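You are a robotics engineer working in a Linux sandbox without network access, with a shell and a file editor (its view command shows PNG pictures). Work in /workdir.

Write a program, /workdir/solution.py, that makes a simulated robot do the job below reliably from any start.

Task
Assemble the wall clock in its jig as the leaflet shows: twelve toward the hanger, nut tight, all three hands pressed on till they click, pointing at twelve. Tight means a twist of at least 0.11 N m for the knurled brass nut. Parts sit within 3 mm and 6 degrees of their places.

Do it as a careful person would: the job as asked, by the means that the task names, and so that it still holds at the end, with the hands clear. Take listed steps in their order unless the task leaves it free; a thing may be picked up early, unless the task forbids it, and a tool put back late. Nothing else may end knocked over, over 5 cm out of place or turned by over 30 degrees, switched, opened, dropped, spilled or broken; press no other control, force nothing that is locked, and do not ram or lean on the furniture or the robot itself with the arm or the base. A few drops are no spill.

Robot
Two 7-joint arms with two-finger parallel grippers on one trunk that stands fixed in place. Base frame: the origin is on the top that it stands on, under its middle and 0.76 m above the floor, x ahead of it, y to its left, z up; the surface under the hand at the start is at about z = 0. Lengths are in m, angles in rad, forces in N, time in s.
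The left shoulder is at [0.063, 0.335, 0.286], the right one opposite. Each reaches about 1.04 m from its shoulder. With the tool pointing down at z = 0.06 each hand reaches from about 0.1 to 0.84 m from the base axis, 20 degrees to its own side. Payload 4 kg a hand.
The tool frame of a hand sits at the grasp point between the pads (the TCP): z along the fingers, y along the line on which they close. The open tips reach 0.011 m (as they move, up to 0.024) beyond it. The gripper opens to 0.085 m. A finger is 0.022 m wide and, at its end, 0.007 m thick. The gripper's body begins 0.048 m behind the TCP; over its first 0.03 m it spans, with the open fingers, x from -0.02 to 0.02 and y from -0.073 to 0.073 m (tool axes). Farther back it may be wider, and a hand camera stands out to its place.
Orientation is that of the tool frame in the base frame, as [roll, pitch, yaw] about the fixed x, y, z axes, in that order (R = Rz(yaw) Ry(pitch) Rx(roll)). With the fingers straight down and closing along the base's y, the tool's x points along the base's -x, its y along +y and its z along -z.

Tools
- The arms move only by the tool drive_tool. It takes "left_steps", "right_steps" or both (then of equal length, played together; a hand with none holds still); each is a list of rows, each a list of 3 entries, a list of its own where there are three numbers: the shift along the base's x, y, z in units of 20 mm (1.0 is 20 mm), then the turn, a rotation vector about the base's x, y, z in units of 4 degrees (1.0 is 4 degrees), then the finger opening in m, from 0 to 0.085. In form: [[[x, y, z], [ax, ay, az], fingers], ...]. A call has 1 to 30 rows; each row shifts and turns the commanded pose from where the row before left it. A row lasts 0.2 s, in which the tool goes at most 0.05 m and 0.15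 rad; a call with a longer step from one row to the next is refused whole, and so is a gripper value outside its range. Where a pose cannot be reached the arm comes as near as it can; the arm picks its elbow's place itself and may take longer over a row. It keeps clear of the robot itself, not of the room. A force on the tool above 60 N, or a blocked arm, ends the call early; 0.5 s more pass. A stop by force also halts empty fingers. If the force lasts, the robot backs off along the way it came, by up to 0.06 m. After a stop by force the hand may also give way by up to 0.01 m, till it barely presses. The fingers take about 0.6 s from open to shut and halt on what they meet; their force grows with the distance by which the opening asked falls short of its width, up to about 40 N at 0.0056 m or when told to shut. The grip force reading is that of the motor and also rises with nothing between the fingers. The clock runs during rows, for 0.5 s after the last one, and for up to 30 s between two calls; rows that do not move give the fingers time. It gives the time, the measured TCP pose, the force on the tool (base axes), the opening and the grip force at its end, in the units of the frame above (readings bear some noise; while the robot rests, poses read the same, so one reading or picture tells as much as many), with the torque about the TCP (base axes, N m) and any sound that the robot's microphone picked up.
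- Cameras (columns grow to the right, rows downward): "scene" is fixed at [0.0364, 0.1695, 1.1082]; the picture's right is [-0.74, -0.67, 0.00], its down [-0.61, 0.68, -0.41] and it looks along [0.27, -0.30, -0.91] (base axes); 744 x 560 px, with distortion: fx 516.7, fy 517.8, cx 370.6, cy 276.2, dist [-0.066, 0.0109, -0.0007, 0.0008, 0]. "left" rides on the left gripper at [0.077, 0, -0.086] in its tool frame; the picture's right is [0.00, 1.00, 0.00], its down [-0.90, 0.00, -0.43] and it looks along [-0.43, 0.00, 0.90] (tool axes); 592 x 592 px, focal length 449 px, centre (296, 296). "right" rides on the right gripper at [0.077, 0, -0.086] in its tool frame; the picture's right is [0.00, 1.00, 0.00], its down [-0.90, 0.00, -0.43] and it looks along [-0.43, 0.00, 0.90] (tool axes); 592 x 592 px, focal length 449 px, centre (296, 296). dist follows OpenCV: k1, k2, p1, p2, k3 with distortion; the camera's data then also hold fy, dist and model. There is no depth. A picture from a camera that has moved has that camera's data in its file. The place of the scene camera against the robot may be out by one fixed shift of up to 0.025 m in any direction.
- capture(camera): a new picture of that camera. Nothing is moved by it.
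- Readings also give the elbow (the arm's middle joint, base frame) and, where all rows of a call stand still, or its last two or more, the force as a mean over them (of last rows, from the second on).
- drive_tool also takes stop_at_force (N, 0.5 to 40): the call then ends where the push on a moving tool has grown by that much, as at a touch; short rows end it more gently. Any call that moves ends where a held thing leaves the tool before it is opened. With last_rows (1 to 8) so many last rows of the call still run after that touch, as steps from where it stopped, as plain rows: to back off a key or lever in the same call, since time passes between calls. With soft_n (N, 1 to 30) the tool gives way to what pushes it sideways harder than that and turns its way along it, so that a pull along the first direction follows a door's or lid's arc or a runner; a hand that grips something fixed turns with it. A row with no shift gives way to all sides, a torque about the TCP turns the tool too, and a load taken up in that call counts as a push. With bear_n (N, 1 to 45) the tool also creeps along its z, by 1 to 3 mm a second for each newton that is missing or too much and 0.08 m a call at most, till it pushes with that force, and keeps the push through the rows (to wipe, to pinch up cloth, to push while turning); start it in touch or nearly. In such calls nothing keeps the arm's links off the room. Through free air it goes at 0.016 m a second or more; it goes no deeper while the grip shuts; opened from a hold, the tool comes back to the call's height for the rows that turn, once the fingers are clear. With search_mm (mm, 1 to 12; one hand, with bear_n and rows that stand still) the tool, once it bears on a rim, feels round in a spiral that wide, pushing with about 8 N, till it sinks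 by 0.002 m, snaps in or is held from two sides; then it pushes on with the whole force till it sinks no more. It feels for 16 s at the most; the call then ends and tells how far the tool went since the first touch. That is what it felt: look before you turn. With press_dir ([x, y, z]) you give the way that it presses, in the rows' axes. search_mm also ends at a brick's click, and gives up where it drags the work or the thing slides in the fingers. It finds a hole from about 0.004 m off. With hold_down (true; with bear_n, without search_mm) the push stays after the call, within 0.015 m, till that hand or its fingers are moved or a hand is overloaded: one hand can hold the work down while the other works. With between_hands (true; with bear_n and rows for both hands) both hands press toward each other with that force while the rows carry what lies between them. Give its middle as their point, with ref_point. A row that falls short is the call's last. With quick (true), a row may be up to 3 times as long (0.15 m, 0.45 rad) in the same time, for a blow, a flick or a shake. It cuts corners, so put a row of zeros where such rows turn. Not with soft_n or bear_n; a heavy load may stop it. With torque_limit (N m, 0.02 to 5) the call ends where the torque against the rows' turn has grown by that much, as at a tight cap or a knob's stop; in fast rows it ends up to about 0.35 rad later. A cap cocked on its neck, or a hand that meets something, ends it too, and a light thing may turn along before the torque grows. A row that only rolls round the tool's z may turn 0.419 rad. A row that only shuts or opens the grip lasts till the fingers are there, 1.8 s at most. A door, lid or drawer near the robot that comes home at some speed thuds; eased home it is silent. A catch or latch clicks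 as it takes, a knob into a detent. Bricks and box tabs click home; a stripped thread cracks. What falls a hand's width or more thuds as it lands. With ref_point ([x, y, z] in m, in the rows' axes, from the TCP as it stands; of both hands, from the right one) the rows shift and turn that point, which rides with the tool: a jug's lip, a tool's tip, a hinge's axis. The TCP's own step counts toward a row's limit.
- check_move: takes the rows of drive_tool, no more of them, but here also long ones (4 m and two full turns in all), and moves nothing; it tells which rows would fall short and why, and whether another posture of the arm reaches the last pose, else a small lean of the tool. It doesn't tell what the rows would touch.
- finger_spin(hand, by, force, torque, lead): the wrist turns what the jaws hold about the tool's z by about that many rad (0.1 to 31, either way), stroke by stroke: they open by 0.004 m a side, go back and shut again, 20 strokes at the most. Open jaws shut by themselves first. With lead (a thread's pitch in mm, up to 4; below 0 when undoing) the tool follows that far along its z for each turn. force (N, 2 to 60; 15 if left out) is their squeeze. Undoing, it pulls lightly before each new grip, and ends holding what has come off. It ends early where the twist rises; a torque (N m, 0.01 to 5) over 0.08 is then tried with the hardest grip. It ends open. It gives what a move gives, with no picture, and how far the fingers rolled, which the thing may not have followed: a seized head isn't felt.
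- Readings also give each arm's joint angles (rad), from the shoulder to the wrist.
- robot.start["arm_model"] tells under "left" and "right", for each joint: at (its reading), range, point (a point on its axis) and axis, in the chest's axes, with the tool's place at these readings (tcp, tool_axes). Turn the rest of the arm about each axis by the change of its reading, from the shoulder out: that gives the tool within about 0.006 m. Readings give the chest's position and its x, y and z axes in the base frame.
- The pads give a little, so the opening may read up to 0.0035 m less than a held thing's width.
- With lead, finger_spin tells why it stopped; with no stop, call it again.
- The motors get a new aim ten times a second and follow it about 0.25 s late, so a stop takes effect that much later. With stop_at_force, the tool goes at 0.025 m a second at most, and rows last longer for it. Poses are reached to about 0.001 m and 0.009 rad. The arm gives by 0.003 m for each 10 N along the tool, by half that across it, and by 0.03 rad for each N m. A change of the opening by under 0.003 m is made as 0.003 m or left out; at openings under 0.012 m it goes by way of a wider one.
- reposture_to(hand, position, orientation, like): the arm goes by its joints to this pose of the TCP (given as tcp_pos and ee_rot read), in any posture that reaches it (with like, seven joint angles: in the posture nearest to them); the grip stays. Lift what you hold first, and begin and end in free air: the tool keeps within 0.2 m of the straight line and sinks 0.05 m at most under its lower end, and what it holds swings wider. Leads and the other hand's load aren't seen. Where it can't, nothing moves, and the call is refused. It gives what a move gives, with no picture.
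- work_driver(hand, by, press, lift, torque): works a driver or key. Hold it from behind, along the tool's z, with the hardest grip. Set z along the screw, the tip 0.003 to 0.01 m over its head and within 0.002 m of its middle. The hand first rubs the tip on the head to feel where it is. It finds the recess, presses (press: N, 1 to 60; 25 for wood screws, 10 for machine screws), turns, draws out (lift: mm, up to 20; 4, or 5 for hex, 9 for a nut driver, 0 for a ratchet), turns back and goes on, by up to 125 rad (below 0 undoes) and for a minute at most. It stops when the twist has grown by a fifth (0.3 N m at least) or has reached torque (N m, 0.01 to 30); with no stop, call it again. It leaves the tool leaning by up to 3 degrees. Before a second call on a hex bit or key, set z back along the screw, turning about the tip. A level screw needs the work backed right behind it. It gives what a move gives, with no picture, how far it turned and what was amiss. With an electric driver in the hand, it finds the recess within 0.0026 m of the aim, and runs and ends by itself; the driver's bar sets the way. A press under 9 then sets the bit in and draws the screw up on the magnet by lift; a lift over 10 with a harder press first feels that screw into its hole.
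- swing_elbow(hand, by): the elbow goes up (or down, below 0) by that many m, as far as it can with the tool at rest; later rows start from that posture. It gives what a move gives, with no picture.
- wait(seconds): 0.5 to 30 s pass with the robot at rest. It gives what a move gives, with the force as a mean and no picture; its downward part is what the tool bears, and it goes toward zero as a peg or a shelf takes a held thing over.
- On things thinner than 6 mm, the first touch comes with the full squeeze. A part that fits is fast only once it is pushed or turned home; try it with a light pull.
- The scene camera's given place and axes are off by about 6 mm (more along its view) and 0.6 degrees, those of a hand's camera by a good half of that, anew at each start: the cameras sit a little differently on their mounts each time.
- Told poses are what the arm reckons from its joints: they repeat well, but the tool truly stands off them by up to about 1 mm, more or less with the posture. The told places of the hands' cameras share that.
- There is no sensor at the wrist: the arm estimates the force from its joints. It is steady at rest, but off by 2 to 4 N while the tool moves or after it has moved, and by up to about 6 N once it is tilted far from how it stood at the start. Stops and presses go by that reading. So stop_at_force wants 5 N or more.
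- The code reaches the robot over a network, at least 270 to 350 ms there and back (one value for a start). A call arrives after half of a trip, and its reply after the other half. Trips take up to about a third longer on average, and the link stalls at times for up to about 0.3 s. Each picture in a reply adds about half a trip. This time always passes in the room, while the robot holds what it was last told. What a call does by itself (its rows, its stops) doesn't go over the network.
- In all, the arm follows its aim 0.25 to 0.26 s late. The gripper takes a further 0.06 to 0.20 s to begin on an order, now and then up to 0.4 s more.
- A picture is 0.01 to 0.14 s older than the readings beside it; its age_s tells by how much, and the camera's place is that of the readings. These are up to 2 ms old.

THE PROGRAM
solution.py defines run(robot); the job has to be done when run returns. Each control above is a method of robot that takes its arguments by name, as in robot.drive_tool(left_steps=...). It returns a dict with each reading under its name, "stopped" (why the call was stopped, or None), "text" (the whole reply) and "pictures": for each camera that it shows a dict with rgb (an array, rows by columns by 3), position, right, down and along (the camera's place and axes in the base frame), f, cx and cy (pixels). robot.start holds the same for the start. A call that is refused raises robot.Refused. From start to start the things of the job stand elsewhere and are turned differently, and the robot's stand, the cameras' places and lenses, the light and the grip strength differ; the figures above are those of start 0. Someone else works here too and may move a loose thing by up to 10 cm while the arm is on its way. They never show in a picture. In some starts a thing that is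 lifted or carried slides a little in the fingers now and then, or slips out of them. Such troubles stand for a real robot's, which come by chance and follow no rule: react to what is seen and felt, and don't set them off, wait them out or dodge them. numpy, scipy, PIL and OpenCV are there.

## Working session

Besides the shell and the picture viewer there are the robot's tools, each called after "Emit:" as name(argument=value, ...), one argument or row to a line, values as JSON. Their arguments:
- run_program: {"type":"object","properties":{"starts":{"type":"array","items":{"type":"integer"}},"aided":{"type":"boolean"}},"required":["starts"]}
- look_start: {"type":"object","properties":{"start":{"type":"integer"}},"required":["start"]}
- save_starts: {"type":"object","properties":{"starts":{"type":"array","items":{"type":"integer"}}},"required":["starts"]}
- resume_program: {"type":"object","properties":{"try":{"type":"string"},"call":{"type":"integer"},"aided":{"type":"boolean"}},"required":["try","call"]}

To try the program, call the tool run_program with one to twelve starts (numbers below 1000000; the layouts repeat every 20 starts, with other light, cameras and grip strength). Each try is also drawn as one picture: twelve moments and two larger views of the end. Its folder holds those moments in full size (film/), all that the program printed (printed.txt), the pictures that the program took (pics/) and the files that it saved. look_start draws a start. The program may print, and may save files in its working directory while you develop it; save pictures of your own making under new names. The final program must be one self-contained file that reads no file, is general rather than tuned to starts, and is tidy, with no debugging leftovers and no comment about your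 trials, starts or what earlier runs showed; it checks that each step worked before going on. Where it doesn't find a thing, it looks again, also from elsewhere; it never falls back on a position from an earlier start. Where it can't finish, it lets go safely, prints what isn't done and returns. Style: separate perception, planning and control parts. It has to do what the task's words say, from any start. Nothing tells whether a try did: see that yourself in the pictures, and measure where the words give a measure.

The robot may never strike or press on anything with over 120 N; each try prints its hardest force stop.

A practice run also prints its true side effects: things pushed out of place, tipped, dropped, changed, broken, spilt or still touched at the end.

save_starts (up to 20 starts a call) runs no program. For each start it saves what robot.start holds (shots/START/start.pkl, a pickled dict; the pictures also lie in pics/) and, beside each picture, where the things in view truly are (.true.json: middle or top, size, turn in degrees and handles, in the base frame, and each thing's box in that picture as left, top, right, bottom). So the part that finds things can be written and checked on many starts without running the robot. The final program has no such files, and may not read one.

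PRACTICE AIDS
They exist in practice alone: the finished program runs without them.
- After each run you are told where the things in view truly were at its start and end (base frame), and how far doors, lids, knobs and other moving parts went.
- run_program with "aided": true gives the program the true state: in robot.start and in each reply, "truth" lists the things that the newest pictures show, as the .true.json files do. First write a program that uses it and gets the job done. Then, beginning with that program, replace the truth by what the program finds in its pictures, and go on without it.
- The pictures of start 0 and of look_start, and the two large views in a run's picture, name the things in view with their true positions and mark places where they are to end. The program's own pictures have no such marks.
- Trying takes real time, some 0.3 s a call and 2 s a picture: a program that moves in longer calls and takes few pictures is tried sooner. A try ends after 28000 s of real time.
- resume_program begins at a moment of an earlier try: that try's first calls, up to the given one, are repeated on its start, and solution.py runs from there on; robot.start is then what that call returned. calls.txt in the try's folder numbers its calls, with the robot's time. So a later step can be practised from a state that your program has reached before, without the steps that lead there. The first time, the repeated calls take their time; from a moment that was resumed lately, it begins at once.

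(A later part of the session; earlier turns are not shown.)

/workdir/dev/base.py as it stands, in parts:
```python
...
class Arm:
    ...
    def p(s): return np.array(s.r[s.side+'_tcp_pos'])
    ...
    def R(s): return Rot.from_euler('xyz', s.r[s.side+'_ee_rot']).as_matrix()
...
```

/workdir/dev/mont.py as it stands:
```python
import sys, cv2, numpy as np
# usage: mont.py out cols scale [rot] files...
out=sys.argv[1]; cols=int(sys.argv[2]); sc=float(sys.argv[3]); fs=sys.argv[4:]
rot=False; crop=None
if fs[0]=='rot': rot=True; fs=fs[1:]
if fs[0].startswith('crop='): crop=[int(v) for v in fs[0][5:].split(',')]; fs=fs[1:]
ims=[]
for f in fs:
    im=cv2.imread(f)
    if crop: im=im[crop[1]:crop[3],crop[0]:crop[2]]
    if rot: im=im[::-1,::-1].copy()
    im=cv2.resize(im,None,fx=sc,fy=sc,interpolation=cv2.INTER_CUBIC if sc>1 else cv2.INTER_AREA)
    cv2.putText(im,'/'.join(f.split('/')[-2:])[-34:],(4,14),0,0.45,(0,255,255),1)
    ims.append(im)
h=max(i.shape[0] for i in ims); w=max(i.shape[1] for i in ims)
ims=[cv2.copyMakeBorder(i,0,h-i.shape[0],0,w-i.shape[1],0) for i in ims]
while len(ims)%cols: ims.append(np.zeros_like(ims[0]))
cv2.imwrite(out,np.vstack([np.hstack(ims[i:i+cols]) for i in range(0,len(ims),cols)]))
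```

```bash
cd /workdir; R=runs/004_start1; grep -v "^\w* \[" $R/printed.txt | cut -c1-260; python3 dev/mont.py view/a.png 5 0.66 rot $R/cal*.png; python3 dev/mont.py view/b.png 3 1 rot $R/shaft30.png $R/shaft12.png $R/shaft12n.png $R/dial20.png $R/side_gasket.png $R/side_hour.png; python3 dev/mont.py view/c.png 5 0.66 $R/fing*.png
```

```text
cal00 right t 5.9 p [0.2737, 0.1107, 0.1894] rot [-3.14, 0.002, 3.14] F [0.6, 0.2, -0.1] T [0.07, -0.01, 0.15] w 0.0853 gf 0.1 stop None {}
cal01 right t 7.8 p [0.3008, 0.1097, 0.1355] rot [-3.14, 0.0, 3.14] F [0.6, -0.2, -0.2] T [0.08, -0.06, 0.15] w 0.0853 gf 0.1 stop None {}
cal02 right t 10.4 p [0.2974, 0.1161, 0.1445] rot [-3.141, -0.002, 2.443] F [1.1, -0.1, 1.2] T [0.12, 0.13, 0.23] w 0.0853 gf 0.0 stop None {}
cal03 right t 13.1 p [0.3036, 0.119, 0.1447] rot [3.138, -0.002, 1.751] F [-0.6, 1.0, -0.2] T [-0.23, -0.16, 0.23] w 0.0853 gf 0.0 stop None {}
cal04 right t 15.8 p [0.3226, 0.0949, 0.1616] rot [3.138, -0.354, 2.445] F [0.5, 0.1, 0.5] T [0.08, -0.08, 0.11] w 0.0853 gf 0.1 stop None {}
cal05 right t 18.5 p [0.3366, 0.1099, 0.1586] rot [-3.131, -0.449, 3.137] F [0.6, -0.7, -0.6] T [0.26, 0.09, 0.11] w 0.0853 gf 0.0 stop None {}
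cal06 right t 21.1 p [0.3223, 0.1258, 0.1625] rot [3.133, -0.355, -2.444] F [1.0, -0.1, -0.2] T [0.21, 0.02, 0.19] w 0.0853 gf 0.1 stop None {}
cal07 right t 24.0 p [0.3033, 0.1007, 0.1443] rot [-3.138, -0.003, -1.745] F [1.5, 0.9, 1.3] T [-0.04, 0.08, 0.22] w 0.0853 gf 0.2 stop None {}
cal08 right t 26.6 p [0.2981, 0.1041, 0.1435] rot [-3.141, -0.002, -2.443] F [0.8, 0.3, 1.9] T [0.13, -0.01, 0.16] w 0.0853 gf 0.1 stop None {}
cal09 right t 29.3 p [0.2654, 0.1107, 0.1367] rot [3.137, 0.344, -3.14] F [2.8, 1.0, 2.6] T [-0.06, 0.38, 0.18] w 0.0853 gf 0.0 stop None {}
cal10 right t 32.2 p [0.2765, 0.0811, 0.1363] rot [-3.135, 0.34, -2.356] F [0.5, 0.0, 1.1] T [0.04, 0.0, 0.17] w 0.0853 gf 0.1 stop None {}
cal11 right t 35.0 p [0.3058, 0.0697, 0.1356] rot [3.136, 0.338, -1.573] F [1.4, 0.6, 0.6] T [0.05, 0.16, 0.26] w 0.0853 gf 0.2 stop None {}
cal12 right t 37.3 p [0.3038, 0.0671, 0.2168] rot [-3.14, 0.005, -1.573] F [1.1, 1.9, 1.3] T [-0.23, 0.02, 0.29] w 0.0853 gf 0.1 stop None {}
shaft30 right t 39.9 p [0.3051, 0.1116, 0.1281] rot [-3.14, 0.594, -1.568] F [1.0, 0.1, 1.2] T [-0.14, 0.06, 0.3] w 0.0853 gf 0.0 stop None {}
shaft12 right t 43.3 p [0.3039, 0.1282, 0.118] rot [-3.14, 0.915, -1.569] F [2.2, 1.3, 2.3] T [-0.4, 0.12, 0.49] w 0.0853 gf 0.1 stop None {}
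shaft12n right t 45.2 p [0.3054, 0.1818, 0.1103] rot [-3.14, 0.915, -1.569] F [1.4, -0.1, 1.8] T [-0.27, 0.06, 0.21] w 0.0853 gf 0.0 stop None {}
dial20 right t 49.8 p [0.3045, 0.2809, 0.1069] rot [-3.14, 0.78, -1.568] F [1.8, 0.4, 1.4] T [-0.19, 0.08, 0.29] w 0.0853 gf 0.0 stop None {}
side_gasket right t 55.3 p [0.3808, 0.0379, 0.093] rot [-3.14, 0.808, -2.089] F [0.9, 0.4, 2.7] T [-0.26, 0.16, 0.32] w 0.0853 gf 0.1 stop None {}
side_washer right t 59.5 p [0.3689, 0.02, 0.1284] rot [-3.104, 0.808, -2.018] F [0.0, -0.1, 2.0] T [-0.3, 0.03, 0.25] w 0.0853 gf 0.0 stop stopped in row 2 (right hand): the arm was blocked (upper arm on something outside); the commanded pose is now the measur
side_nut right t 63.5 p [0.3492, 0.0216, 0.1418] rot [-3.1, 0.807, -1.963] F [2.0, -1.4, 1.9] T [-0.1, 0.26, 0.47] w 0.0853 gf 0.0 stop stopped in row 2 (right hand): the arm was blocked (upper arm on something outside); the commanded pose is now the measured 
side_hour right t 67.5 p [0.3118, 0.034, 0.14] rot [-3.133, 0.803, -2.028] F [-0.1, 0.1, 3.5] T [-0.38, 0.09, 0.23] w 0.0853 gf 0.0 stop None {}
side_minute right t 71.4 p [0.3053, 0.0214, 0.1689] rot [-3.138, 0.796, -2.044] F [2.2, 0.7, 1.8] T [-0.29, 0.22, 0.35] w 0.0853 gf 0.1 stop None {}
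side_second right t 75.3 p [0.3027, 0.0021, 0.1959] rot [-3.136, 0.784, -2.052] F [2.6, 0.6, 2.7] T [-0.39, 0.29, 0.4] w 0.0853 gf 0.0 stop None {}
 right t 83.7 p [0.3058, 0.3296, 0.1007] rot [3.136, 0.002, -3.136] F [-0.5, 1.1, 1.7] T [-0.04, -0.3, 0.13] w 0.0853 gf 0.2 stop None {}
 right t 86.4 p [0.3057, 0.3295, 0.1006] rot [3.136, 0.002, -3.136] F [-0.5, 1.2, 1.6] T [-0.04, -0.29, 0.13] w 0.0699 gf 0.0 stop None {}
 right t 89.0 p [0.3058, 0.3295, 0.1006] rot [3.136, 0.002, -3.136] F [-0.5, 1.2, 1.7] T [-0.04, -0.3, 0.14] w 0.0499 gf 0.2 stop None {}
 right t 91.5 p [0.3057, 0.3295, 0.1005] rot [3.136, 0.002, -3.136] F [-0.5, 1.2, 1.7] T [-0.05, -0.29, 0.13] w 0.04 gf 0.1 stop None {}
 right t 94.0 p [0.3057, 0.3295, 0.1005] rot [3.136, 0.002, -3.136] F [-0.5, 1.2, 1.7] T [-0.05, -0.27, 0.13] w 0.0299 gf 0.1 stop None {}
 right t 96.4 p [0.3057, 0.3295, 0.1005] rot [3.136, 0.002, -3.136] F [-0.5, 1.2, 1.7] T [-0.05, -0.28, 0.12] w 0.02 gf 0.0 stop None {}
 right t 98.9 p [0.3057, 0.3296, 0.1004] rot [3.136, 0.002, -3.136] F [-0.6, 1.2, 1.7] T [-0.04, -0.3, 0.13] w 0.014 gf 0.0 stop None {}
 right t 101.4 p [0.3057, 0.3296, 0.1004] rot [3.136, 0.002, -3.136] F [-0.6, 1.2, 1.7] T [-0.05, -0.29, 0.12] w 0.0039 gf 0.0 stop None {}
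 right t 103.8 p [0.3057, 0.3296, 0.1004] rot [3.136, 0.002, -3.136] F [-0.6, 1.2, 1.7] T [-0.05, -0.3, 0.14] w 0.0 gf 18.5 stop None {}
```

View /workdir/runs/004_start1/film.png

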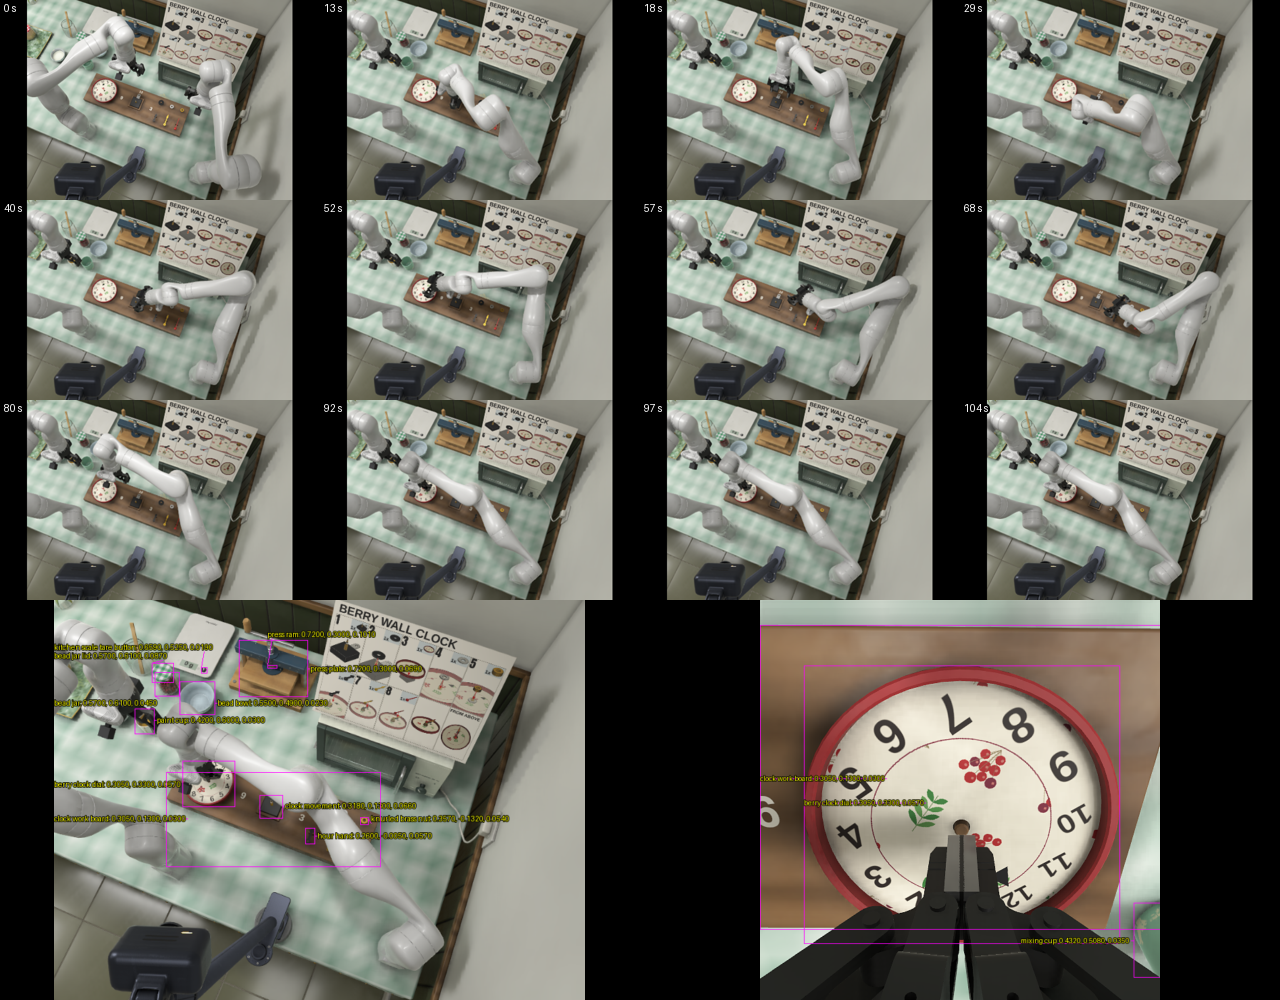

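View /workdir/view/b.png

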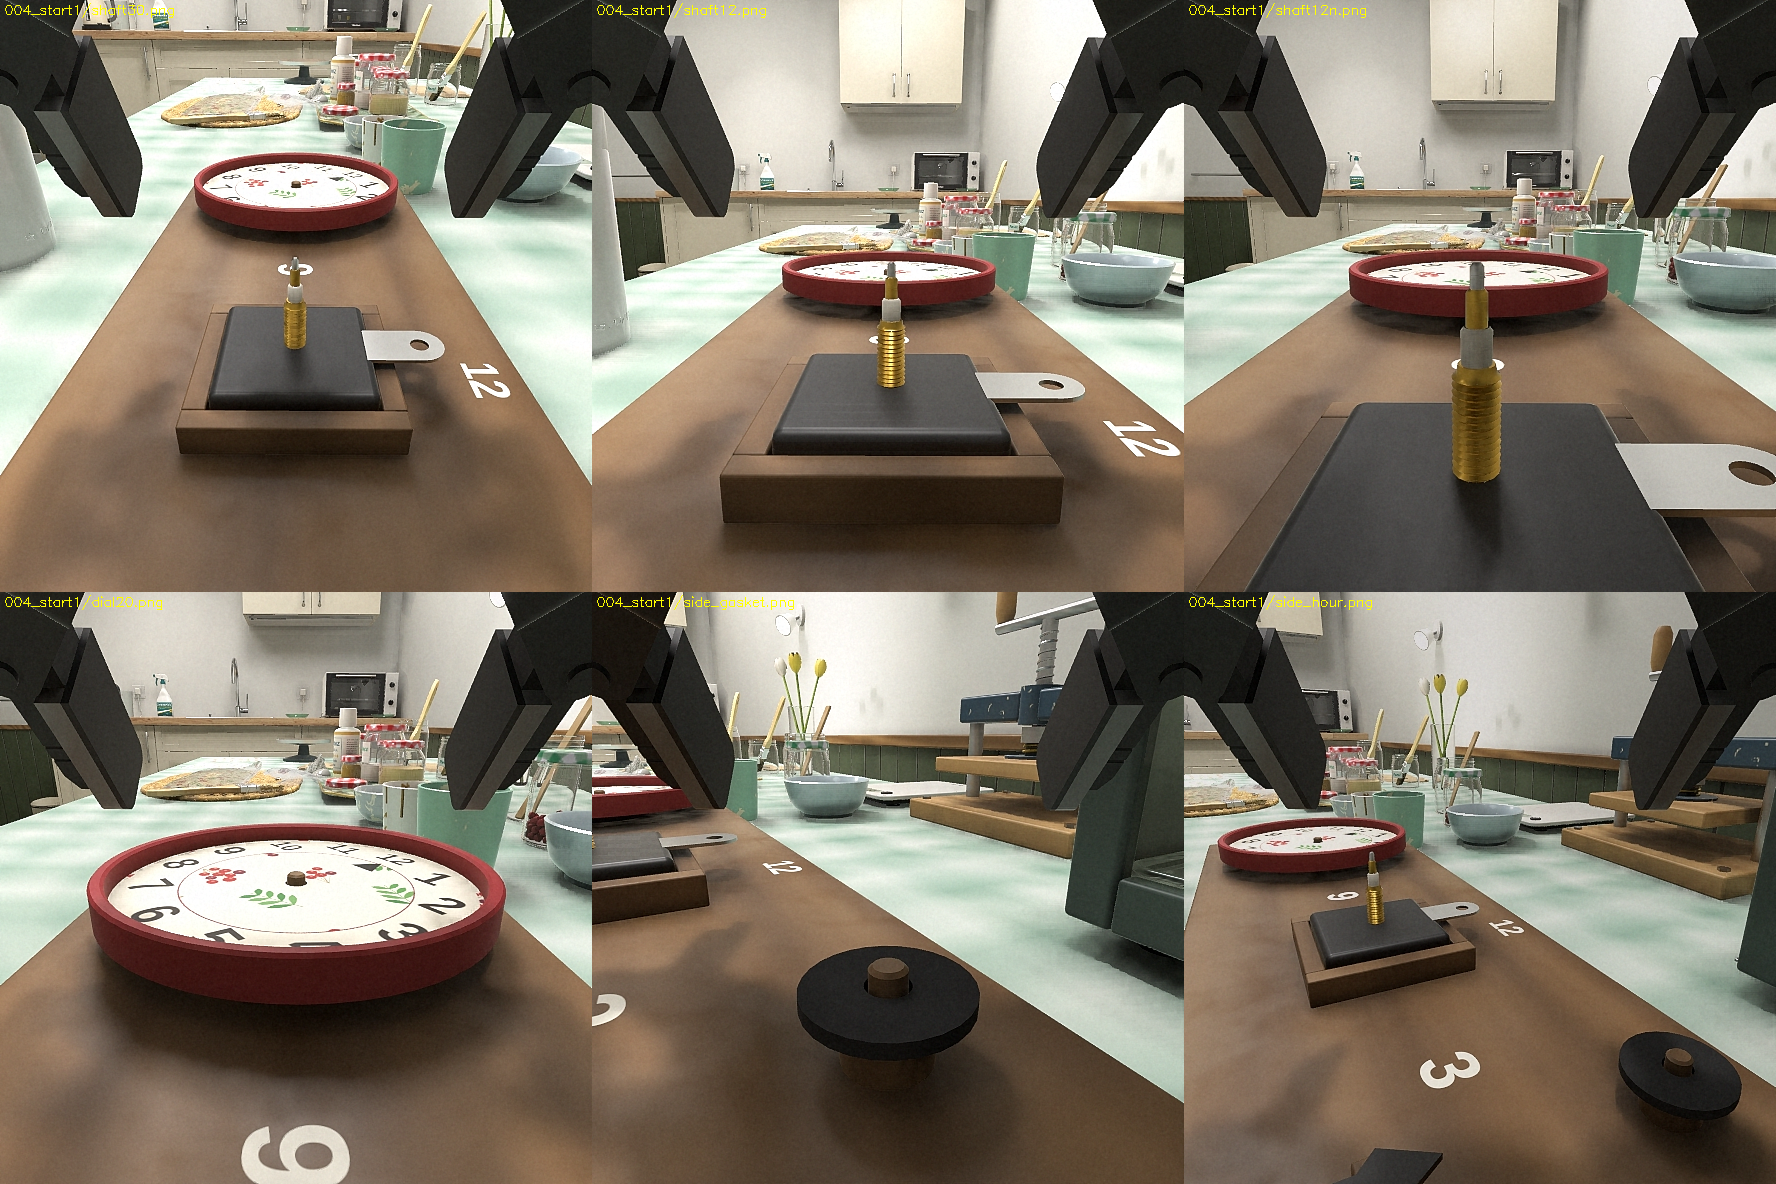

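View /workdir/view/c.png

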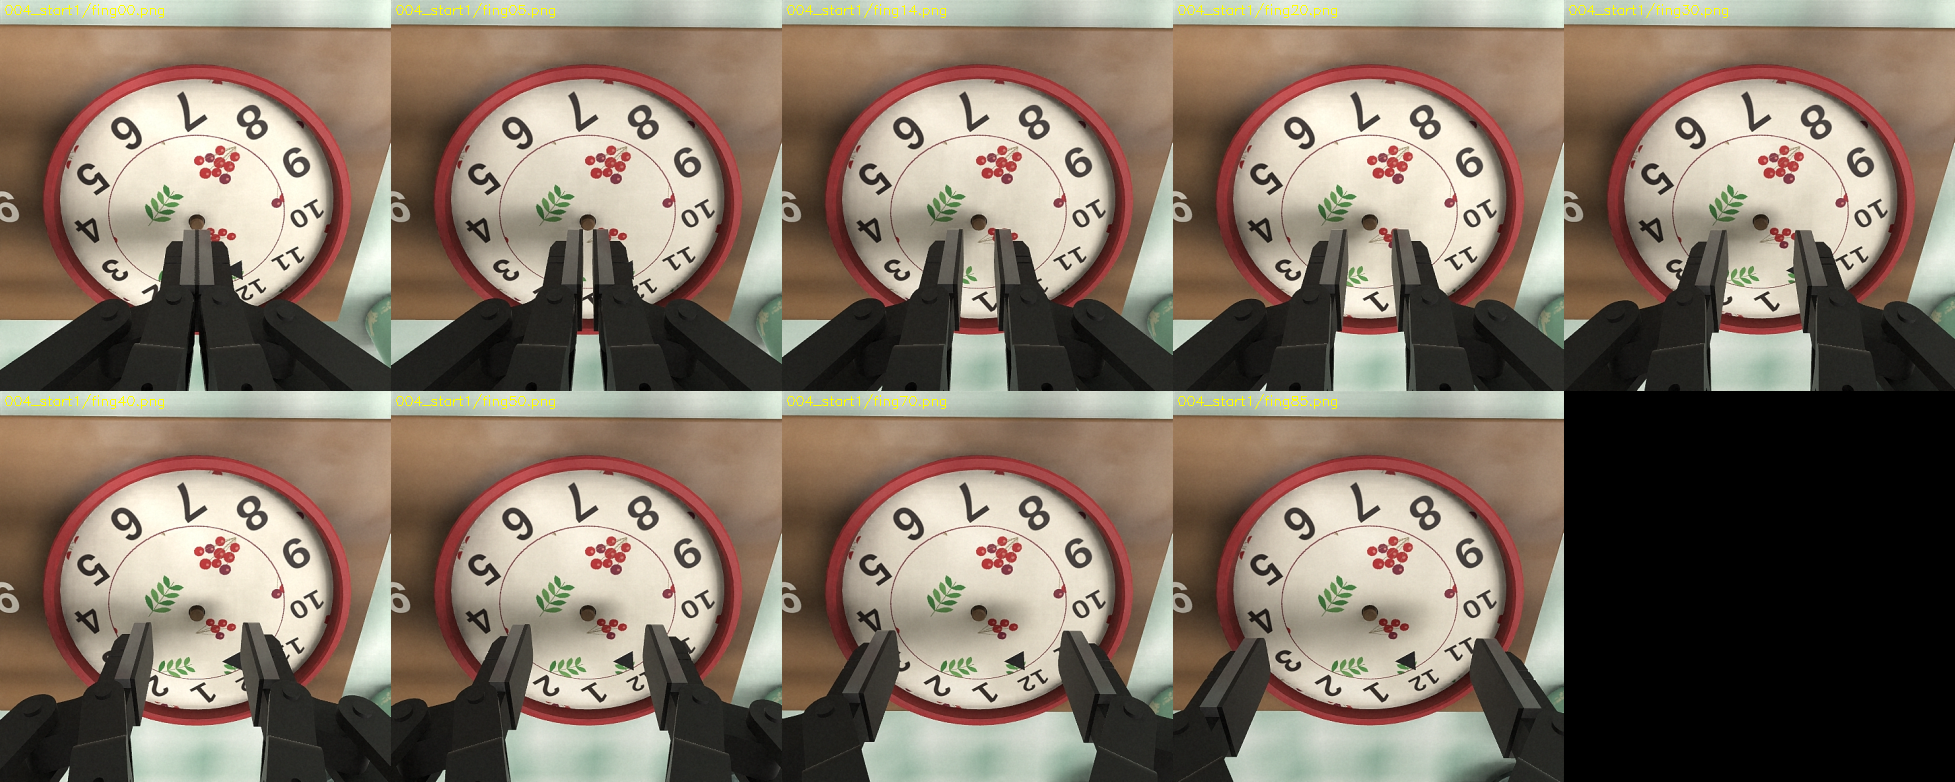

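```bash
cd /workdir; cat > dev/ba0.py <<'EOF'
import pickle,glob,numpy as np,cv2,sys
from scipy.spatial.transform import Rotation as Rot
from scipy.optimize import least_squares
np.set_printoptions(precision=4,suppress=True,linewidth=200)
fs=sorted(glob.glob('runs/004_start1/*.pkl'))
for f in fs:
    d=pickle.load(open(f,'rb')); p=d['pic']; R=d['R']
    C=np.array([p['right'],p['down'],p['along']]).T
    nom=np.array([0.077,0,-0.0864])
    print(f[-16:],R.T@(p['position']-d['p']),'base off',p['position']-d['p']-R@nom,R.T@p['along'],R.T@p['right'],p['age_s'])
EOF
python3 dev/ba0.py
```

```text
start1/cal00.pkl [ 0.0763  0.0005 -0.0868] base off [0.0007 0.0005 0.0004] [-0.4295  0.0006  0.9031] [0.0017 1.     0.0001] 0.067
start1/cal01.pkl [ 0.0771  0.0004 -0.0866] base off [-0.0001  0.0004  0.0002] [-0.4313  0.0003  0.9022] [0.0019 1.     0.0006] 0.091
start1/cal02.pkl [ 0.0766  0.0006 -0.0864] base off [0.0007 0.0003 0.    ] [-0.4312  0.0009  0.9022] [0.0033 1.0001 0.0005] 0.082
start1/cal03.pkl [ 0.0774  0.0004 -0.0864] base off [0.0003 0.0005 0.    ] [-0.4319  0.0013  0.9019] [ 0.0021  1.0001 -0.0006] 0.096
start1/cal04.pkl [ 0.0772  0.0008 -0.0865] base off [0.0004 0.0007 0.0002] [-0.4299 -0.0018  0.9028] [0.0002 1.     0.002 ] 0.064
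start1/cal05.pkl [ 0.0764  0.0006 -0.0866] base off [ 0.0007  0.0006 -0.0001] [-0.4298 -0.001   0.903 ] [0.     1.0001 0.0011] 0.082
start1/cal06.pkl [ 0.0763  0.0001 -0.0868] base off [0.0005 0.0006 0.0001] [-0.4298 -0.0018  0.9029] [0.0013 1.0001 0.0026] 0.076
start1/cal07.pkl [ 0.076  -0.0004 -0.0866] base off [0.0006 0.0009 0.0002] [-0.4287  0.0017  0.9035] [ 0.0011  0.9999 -0.0013] 0.091
start1/cal08.pkl [ 0.0762 -0.0002 -0.0865] base off [0.0008 0.0004 0.0001] [-0.4304  0.0007  0.9026] [ 0.0014  1.     -0.0002] 0.085
start1/cal09.pkl [ 0.0762  0.0004 -0.0867] base off [0.0006 0.0004 0.0005] [-0.4293  0.0016  0.9032] [0.004  1.     0.0001] 0.066
start1/cal10.pkl [ 0.076   0.0002 -0.0865] base off [0.0005 0.0008 0.0004] [-0.4289 -0.001   0.9034] [0.0007 1.     0.0016] 0.091
start1/cal11.pkl [ 0.076  -0.0003 -0.0866] base off [0.0003 0.0009 0.0005] [-0.4293  0.0003  0.9032] [0.0012 1.     0.0003] 0.073
start1/cal12.pkl [ 0.0765 -0.0007 -0.0861] base off [ 0.0007  0.0005 -0.0003] [-0.4297  0.0006  0.903 ] [0.0016 1.     0.0001] 0.089
tart1/dial20.pkl [ 0.0759 -0.0004 -0.0862] base off [0.0004 0.0009 0.0006] [-0.4287  0.0012  0.9034] [ 0.0009  1.     -0.001 ] 0.097
tart1/fing00.pkl [ 0.0763  0.0007 -0.0868] base off [0.0007 0.0007 0.0004] [-0.4295 -0.0003  0.903 ] [0.0011 1.     0.0009] 0.079
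tart1/fing05.pkl [ 0.0763  0.0007 -0.0868] base off [0.0007 0.0007 0.0004] [-0.4295 -0.0002  0.903 ] [0.0011 1.     0.0008] 0.065
tart1/fing14.pkl [ 0.0763  0.0007 -0.0869] base off [0.0007 0.0007 0.0005] [-0.4296 -0.0003  0.903 ] [0.0012 1.     0.0009] 0.075
tart1/fing20.pkl [ 0.0763  0.0008 -0.0867] base off [0.0007 0.0008 0.0004] [-0.4296 -0.0002  0.903 ] [0.0012 1.     0.0009] 0.072
tart1/fing30.pkl [ 0.0763  0.0008 -0.0867] base off [0.0007 0.0008 0.0004] [-0.4296 -0.0002  0.903 ] [0.0012 1.     0.0009] 0.091
tart1/fing40.pkl [ 0.0763  0.0008 -0.0867] base off [0.0007 0.0008 0.0004] [-0.4296 -0.0003  0.903 ] [0.0012 1.     0.0009] 0.088
tart1/fing50.pkl [ 0.0764  0.0008 -0.0867] base off [0.0006 0.0008 0.0004] [-0.4296 -0.0002  0.903 ] [0.0012 1.     0.0009] 0.095
tart1/fing70.pkl [ 0.0763  0.0007 -0.0868] base off [0.0007 0.0007 0.0004] [-0.4297 -0.0002  0.9029] [0.0012 1.     0.0009] 0.09
tart1/fing85.pkl [ 0.0764  0.0006 -0.0867] base off [0.0006 0.0006 0.0003] [-0.4298 -0.0002  0.9029] [0.0013 1.     0.0009] 0.086
art1/shaft12.pkl [ 0.0758 -0.0006 -0.0861] base off [0.0006 0.0009 0.0007] [-0.4285  0.0009  0.9035] [ 0.0008  1.     -0.0006] 0.077
rt1/shaft12n.pkl [ 0.0758 -0.0005 -0.0863] base off [0.0005 0.0008 0.0008] [-0.4282  0.0011  0.9036] [ 0.0009  1.     -0.0008] 0.078
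art1/shaft30.pkl [ 0.0761 -0.0006 -0.086 ] base off [0.0006 0.001  0.0002] [-0.4293  0.0022  0.9031] [ 0.0027  1.     -0.0011] 0.08
/side_gasket.pkl [ 0.0756 -0.0004 -0.0859] base off [0.001  0.0009 0.0007] [-0.4283  0.0005  0.9036] [0.0021 1.     0.0005] 0.096
t1/side_hour.pkl [ 0.0761 -0.0002 -0.0859] base off [0.0006 0.0007 0.0003] [-0.4289  0.0015  0.9034] [ 0.0012  0.9999 -0.0011] 0.073
/side_minute.pkl [ 0.0758 -0.0002 -0.0859] base off [0.0008 0.001  0.0005] [-0.4285  0.001   0.9036] [ 0.0015  0.9999 -0.0004] 0.069
rt1/side_nut.pkl [ 0.0758  0.     -0.086 ] base off [0.0004 0.0011 0.0006] [-0.4295  0.0013  0.9032] [ 0.0006  1.     -0.0012] 0.086
/side_second.pkl [ 0.0762 -0.     -0.0861] base off [0.0004 0.0007 0.0004] [-0.4284  0.0012  0.9036] [ 0.002   1.     -0.0005] 0.091
/side_washer.pkl [ 0.076   0.     -0.0859] base off [0.0004 0.0009 0.0004] [-0.4288  0.0014  0.9034] [ 0.0014  1.     -0.0009] 0.067
```

```bash
cd /workdir; cat > dev/ba1.py <<'EOF'
import pickle,glob,numpy as np,cv2,sys
from scipy.spatial.transform import Rotation as Rot
from scipy.optimize import least_squares
from scipy import ndimage as ndi
np.set_printoptions(precision=3,suppress=True,linewidth=200)
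fs=sorted(glob.glob('runs/004_start1/cal*.pkl'))
D=[pickle.load(open(f,'rb')) for f in fs]
def ortho(C):
    u,s,v=np.linalg.svd(C); return u@v
CA=np.arcsin(0.4305)
Cn=np.array([[0,1,0],[-np.cos(CA),0,-np.sin(CA)],[-np.sin(CA),0,np.cos(CA)]]).T
def pose(d,x,mode):
    p=d['pic']
    if mode=='cam':
        C=ortho(np.array([p['right'],p['down'],p['along']]).T); pos=np.array(p['position'])
    else:
        C=d['R']@Cn; pos=d['p']+d['R']@np.array([0.077,0,-0.0864])
    return pos+C@x[:3], C@Rot.from_rotvec(x[3:6]).as_matrix()
def proj(P,pos,C,f=449.3):
    q=(P-pos)@C; return q[...,:2]/q[...,2:]*f+295.5
def back(uv,pos,C,z):
    r=C@np.array([(uv[0]-295.5)/449.3,(uv[1]-295.5)/449.3,1]); return pos+r*(z-pos[2])/r[2]
def rect(im,pos,C,c,z,half,res):
    g=np.arange(-half,half+1e-9,res); X,Y=np.meshgrid(c[0]+g,c[1]+g,indexing='ij')
    uv=proj(np.stack([X,Y,np.full_like(X,z)],-1),pos,C).astype(np.float32)
    return cv2.remap(im,uv[...,0],uv[...,1],cv2.INTER_LINEAR), X,Y,uv
B=np.array([0.305,0.13])
obs=[]; tiles=[]
for i,d in enumerate(D):
    pos,C=pose(d,np.zeros(6),'cam'); row=[]
    for j,off in enumerate([(0,0.088),(0,-0.088),(0.075,0)]):
        im,X,Y,uv=rect(d['pic']['rgb'],pos,C,B+off,0.04,0.022,0.0002)
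        row.append(im)
        b=im[...,2].astype(float); bg=np.median(b); top=np.percentile(b,97)
        m=b>(bg+top)/2
        lab,n=ndi.label(m); 
        if j<2 and n and uv.min()>0 and uv.max()<591 and top-bg>50:
            a=ndi.sum(m,lab,range(1,n+1)); k=np.argmax(a)+1; mm=lab==k
            area=mm.sum()*0.04
            P=np.array([X[mm].mean(),Y[mm].mean(),0.04]); print(i,j,area,(P[:2]-B)*1000)
            obs.append((i,j,proj(P,pos,C),area))
    tiles.append(np.vstack(row))
cv2.imwrite('view/a.png',cv2.resize(np.hstack(tiles),None,fx=0.66,fy=0.66)[:,:,::-1])
med=[np.median([o[3] for o in obs if o[1]==j]) for j in range(2)]
obs=[o for o in obs if abs(o[3]/med[o[1]]-1)<0.12]
for mode in ['cam','tcp']:
    def res(x):
        return np.concatenate([proj(x[6+3*j:9+3*j],*pose(D[i],x,mode))-uv for i,j,uv,a in obs])
    x0=np.r_[np.zeros(6),B[0],B[1]+0.088,0.04,B[0],B[1]-0.088,0.04]
    s=least_squares(res,x0,x_scale=1e-3)
    print(mode,'mount mm',s.x[:3]*1000,'deg',np.degrees(s.x[3:6]),'pts',s.x[6:]*1000,'rms',np.sqrt(np.mean(s.fun**2)))
    print(s.fun.reshape(-1,2).T)
    np.save(f'dev/mount1_{mode}.npy',s.x[:6])
EOF
python3 dev/ba1.py
```

```text
0 0 165.6 [ 2.843 93.534]
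0 1 143.92000000000002 [  2.473 -90.355]
1 1 141.32 [  2.336 -90.635]
2 0 164.96 [ 2.947 91.414]
2 1 143.48 [  2.779 -92.06 ]
3 1 144.12 [  1.981 -93.619]
4 0 165.04 [ 2.344 91.237]
4 1 140.84 [  1.926 -91.813]
5 0 162.72 [ 2.279 92.247]
5 1 141.44 [  1.593 -90.728]
6 0 64.52 [ 6.422 91.051]
6 1 140.8 [  0.565 -90.111]
7 0 164.64000000000001 [-0.031 94.019]
7 1 139.68 [ -0.342 -89.425]
8 1 140.20000000000002 [  1.376 -89.666]
9 1 144.84 [  3.187 -90.156]
10 0 169.8 [ 1.768 96.322]
10 1 141.44 [  1.617 -88.742]
11 0 168.72 [-0.307 95.59 ]
11 1 140.6 [ -0.387 -88.896]
12 0 166.72 [-0.081 93.857]
12 1 142.96 [ -0.597 -89.874]
cam mount mm [-1.489 -0.573 -4.461] deg [ 0.138  0.114 -1.225] pts [303.52  223.162  40.835 306.928  37.621  41.828] rms 0.3487069014930159
[[-0.397 -0.599  0.613  0.196 -0.109 -0.047  0.47   0.304 -0.007  0.108  0.142 -0.134 -0.173  0.619 -0.565 -0.514 -0.902  0.759  0.205  0.172 -0.125]
 [ 0.173 -0.038 -0.002 -0.157 -0.109  0.079  0.1    0.07  -0.424 -0.134  0.402 -0.218 -0.14  -0.06  -0.014  0.378 -0.246 -0.51   0.254  0.333  0.408]]
tcp mount mm [-1.13  -0.078 -3.554] deg [ 0.278  0.046 -1.135] pts [303.487 222.585  40.325 306.271  37.449  41.304] rms 0.40795156229806895
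[[ 0.232 -0.06   0.441  0.024  0.435  0.138  0.149 -0.156 -0.101  0.269 -0.659  0.068  0.275  0.38  -0.265 -0.79  -0.999  0.715  0.303  0.019 -0.392]
 [ 0.189  0.013 -0.902  0.001  0.596  0.398 -0.389 -0.586  0.12  -0.054  0.709 -0.161  0.008  0.075  0.184  0.109 -0.736 -0.112  0.476 -0.039  0.231]]
```

View /workdir/view/a.png

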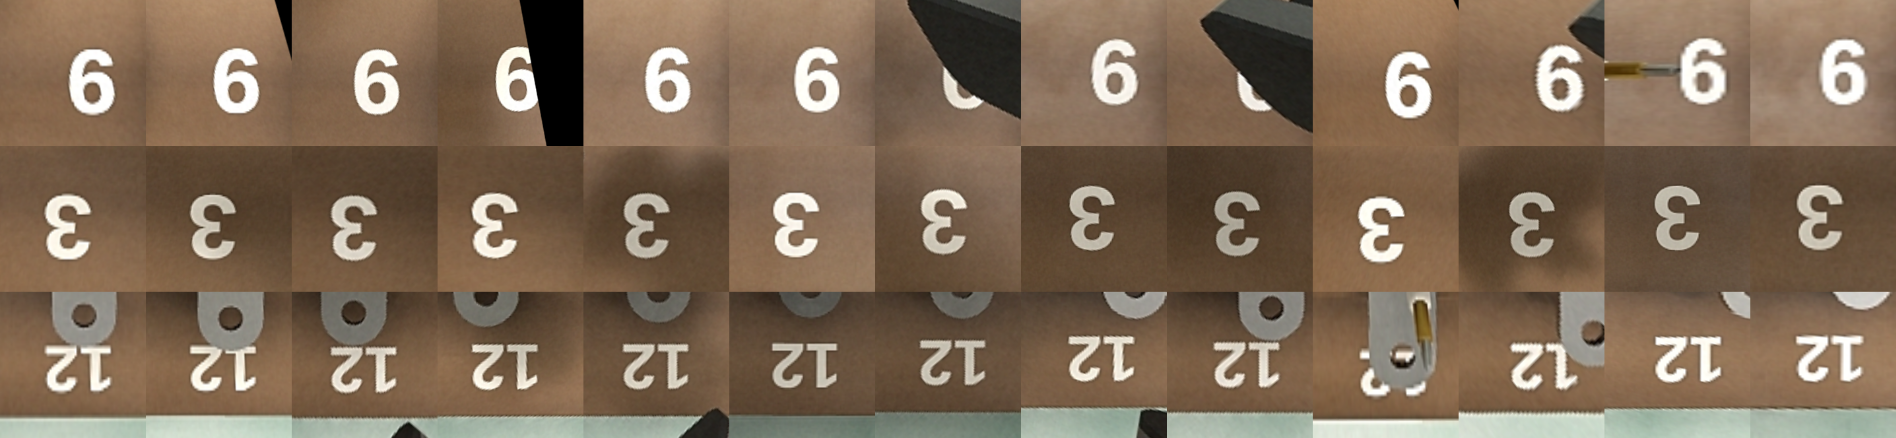

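```bash
cd /workdir; cat > dev/geo.py <<'EOF'
import pickle,glob,numpy as np,cv2,sys
from scipy.spatial.transform import Rotation as Rot
np.set_printoptions(precision=3,suppress=True,linewidth=200)
def ortho(C):
    u,s,v=np.linalg.svd(C); return u@v
x=np.load('dev/mount1_cam.npy')
def pose(d):
    p=d['pic']; C=ortho(np.array([p['right'],p['down'],p['along']]).T); pos=np.array(p['position'])
    return pos+C@x[:3], C@Rot.from_rotvec(x[3:6]).as_matrix()
def proj(P,pos,C,f=449.3):
    q=(P-pos)@C; return q[...,:2]/q[...,2:]*f+295.5
def plane(f,o,a,b,ra,rb,res=0.00005,tick=0.002):
    d=pickle.load(open(f,'rb')); pos,C=pose(d)
    A,Bv=np.meshgrid(np.arange(ra[0],ra[1],res),np.arange(rb[1],rb[0],-res))
    P=np.array(o)+A[...,None]*np.array(a)+Bv[...,None]*np.array(b)
    uv=proj(P,pos,C).astype(np.float32)
    im=cv2.remap(d['pic']['rgb'],uv[...,0],uv[...,1],cv2.INTER_CUBIC)[:,:,::-1].copy()
    im=(255*(im/255.)**0.6).astype(np.uint8)
    for t in np.arange(np.ceil(rb[0]/tick)*tick,rb[1],tick):
        r=int((rb[1]-t)/res); cv2.line(im,(0,r),(20,r),(0,255,0),1); cv2.putText(im,'%.0f'%(t*1000),(22,r+4),0,0.4,(0,255,0),1)
    for t in np.arange(np.ceil(ra[0]/tick)*tick,ra[1],tick):
        r=int((t-ra[0])/res); cv2.line(im,(r,0),(r,20),(0,255,0),1); cv2.putText(im,'%.0f'%(t*1000),(r-6,32),0,0.4,(0,255,0),1)
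    return im
if __name__=='__main__':
    R='runs/004_start1/'
    ims=[plane(R+n,[0.305,0.13,0],[1,0,0],[0,0,1],[-0.01,0.01],[0.052,0.097]) for n in ['shaft12n.pkl','shaft12.pkl','shaft30.pkl']]
    ims.append(plane(R+'side_gasket.pkl',[0.357,-0.005,0],[0.866,-0.5,0],[0,0,1],[-0.02,0.02],[0.03,0.075]))
    h=min(i.shape[0] for i in ims)
    cv2.imwrite('view/a.png',np.hstack([i[:h] for i in ims]))
    R='runs/003_start1/'
    ims=[plane(R+n+'.pkl',[0.305-0.0575,0.13+y,z],[0,-1,0],[1,0,0],[-0.012,0.012],[-0.012,0.072],res=0.00008) for n,y,z in [('hour_hand',-0.135,0.06),('minute_hand',-0.199,0.06),('second_hand',-0.262,0.06)]]
    ims2=[plane(R+n+'.pkl',[0.357,0.13+y,z],[0,-1,0],[1,0,0],[-0.02,0.02],[-0.02,0.02],res=0.00008) for n,y,z in [('rubber_gasket',-0.135,0.055),('steel_washer',-0.2,0.054),('knurled_brass_nut',-0.262,0.058)]]
    o=np.zeros((1051,1950,3),np.uint8); a=np.hstack(ims); o[:a.shape[0],:a.shape[1]]=a
    for i,m in enumerate(ims2): o[(i//2)*510:(i//2)*510+m.shape[0],920+(i%2)*510:920+(i%2)*510+m.shape[1]]=m
    cv2.imwrite('view/b.png',o)
EOF
python3 dev/geo.py
```

```text
(no output)
```

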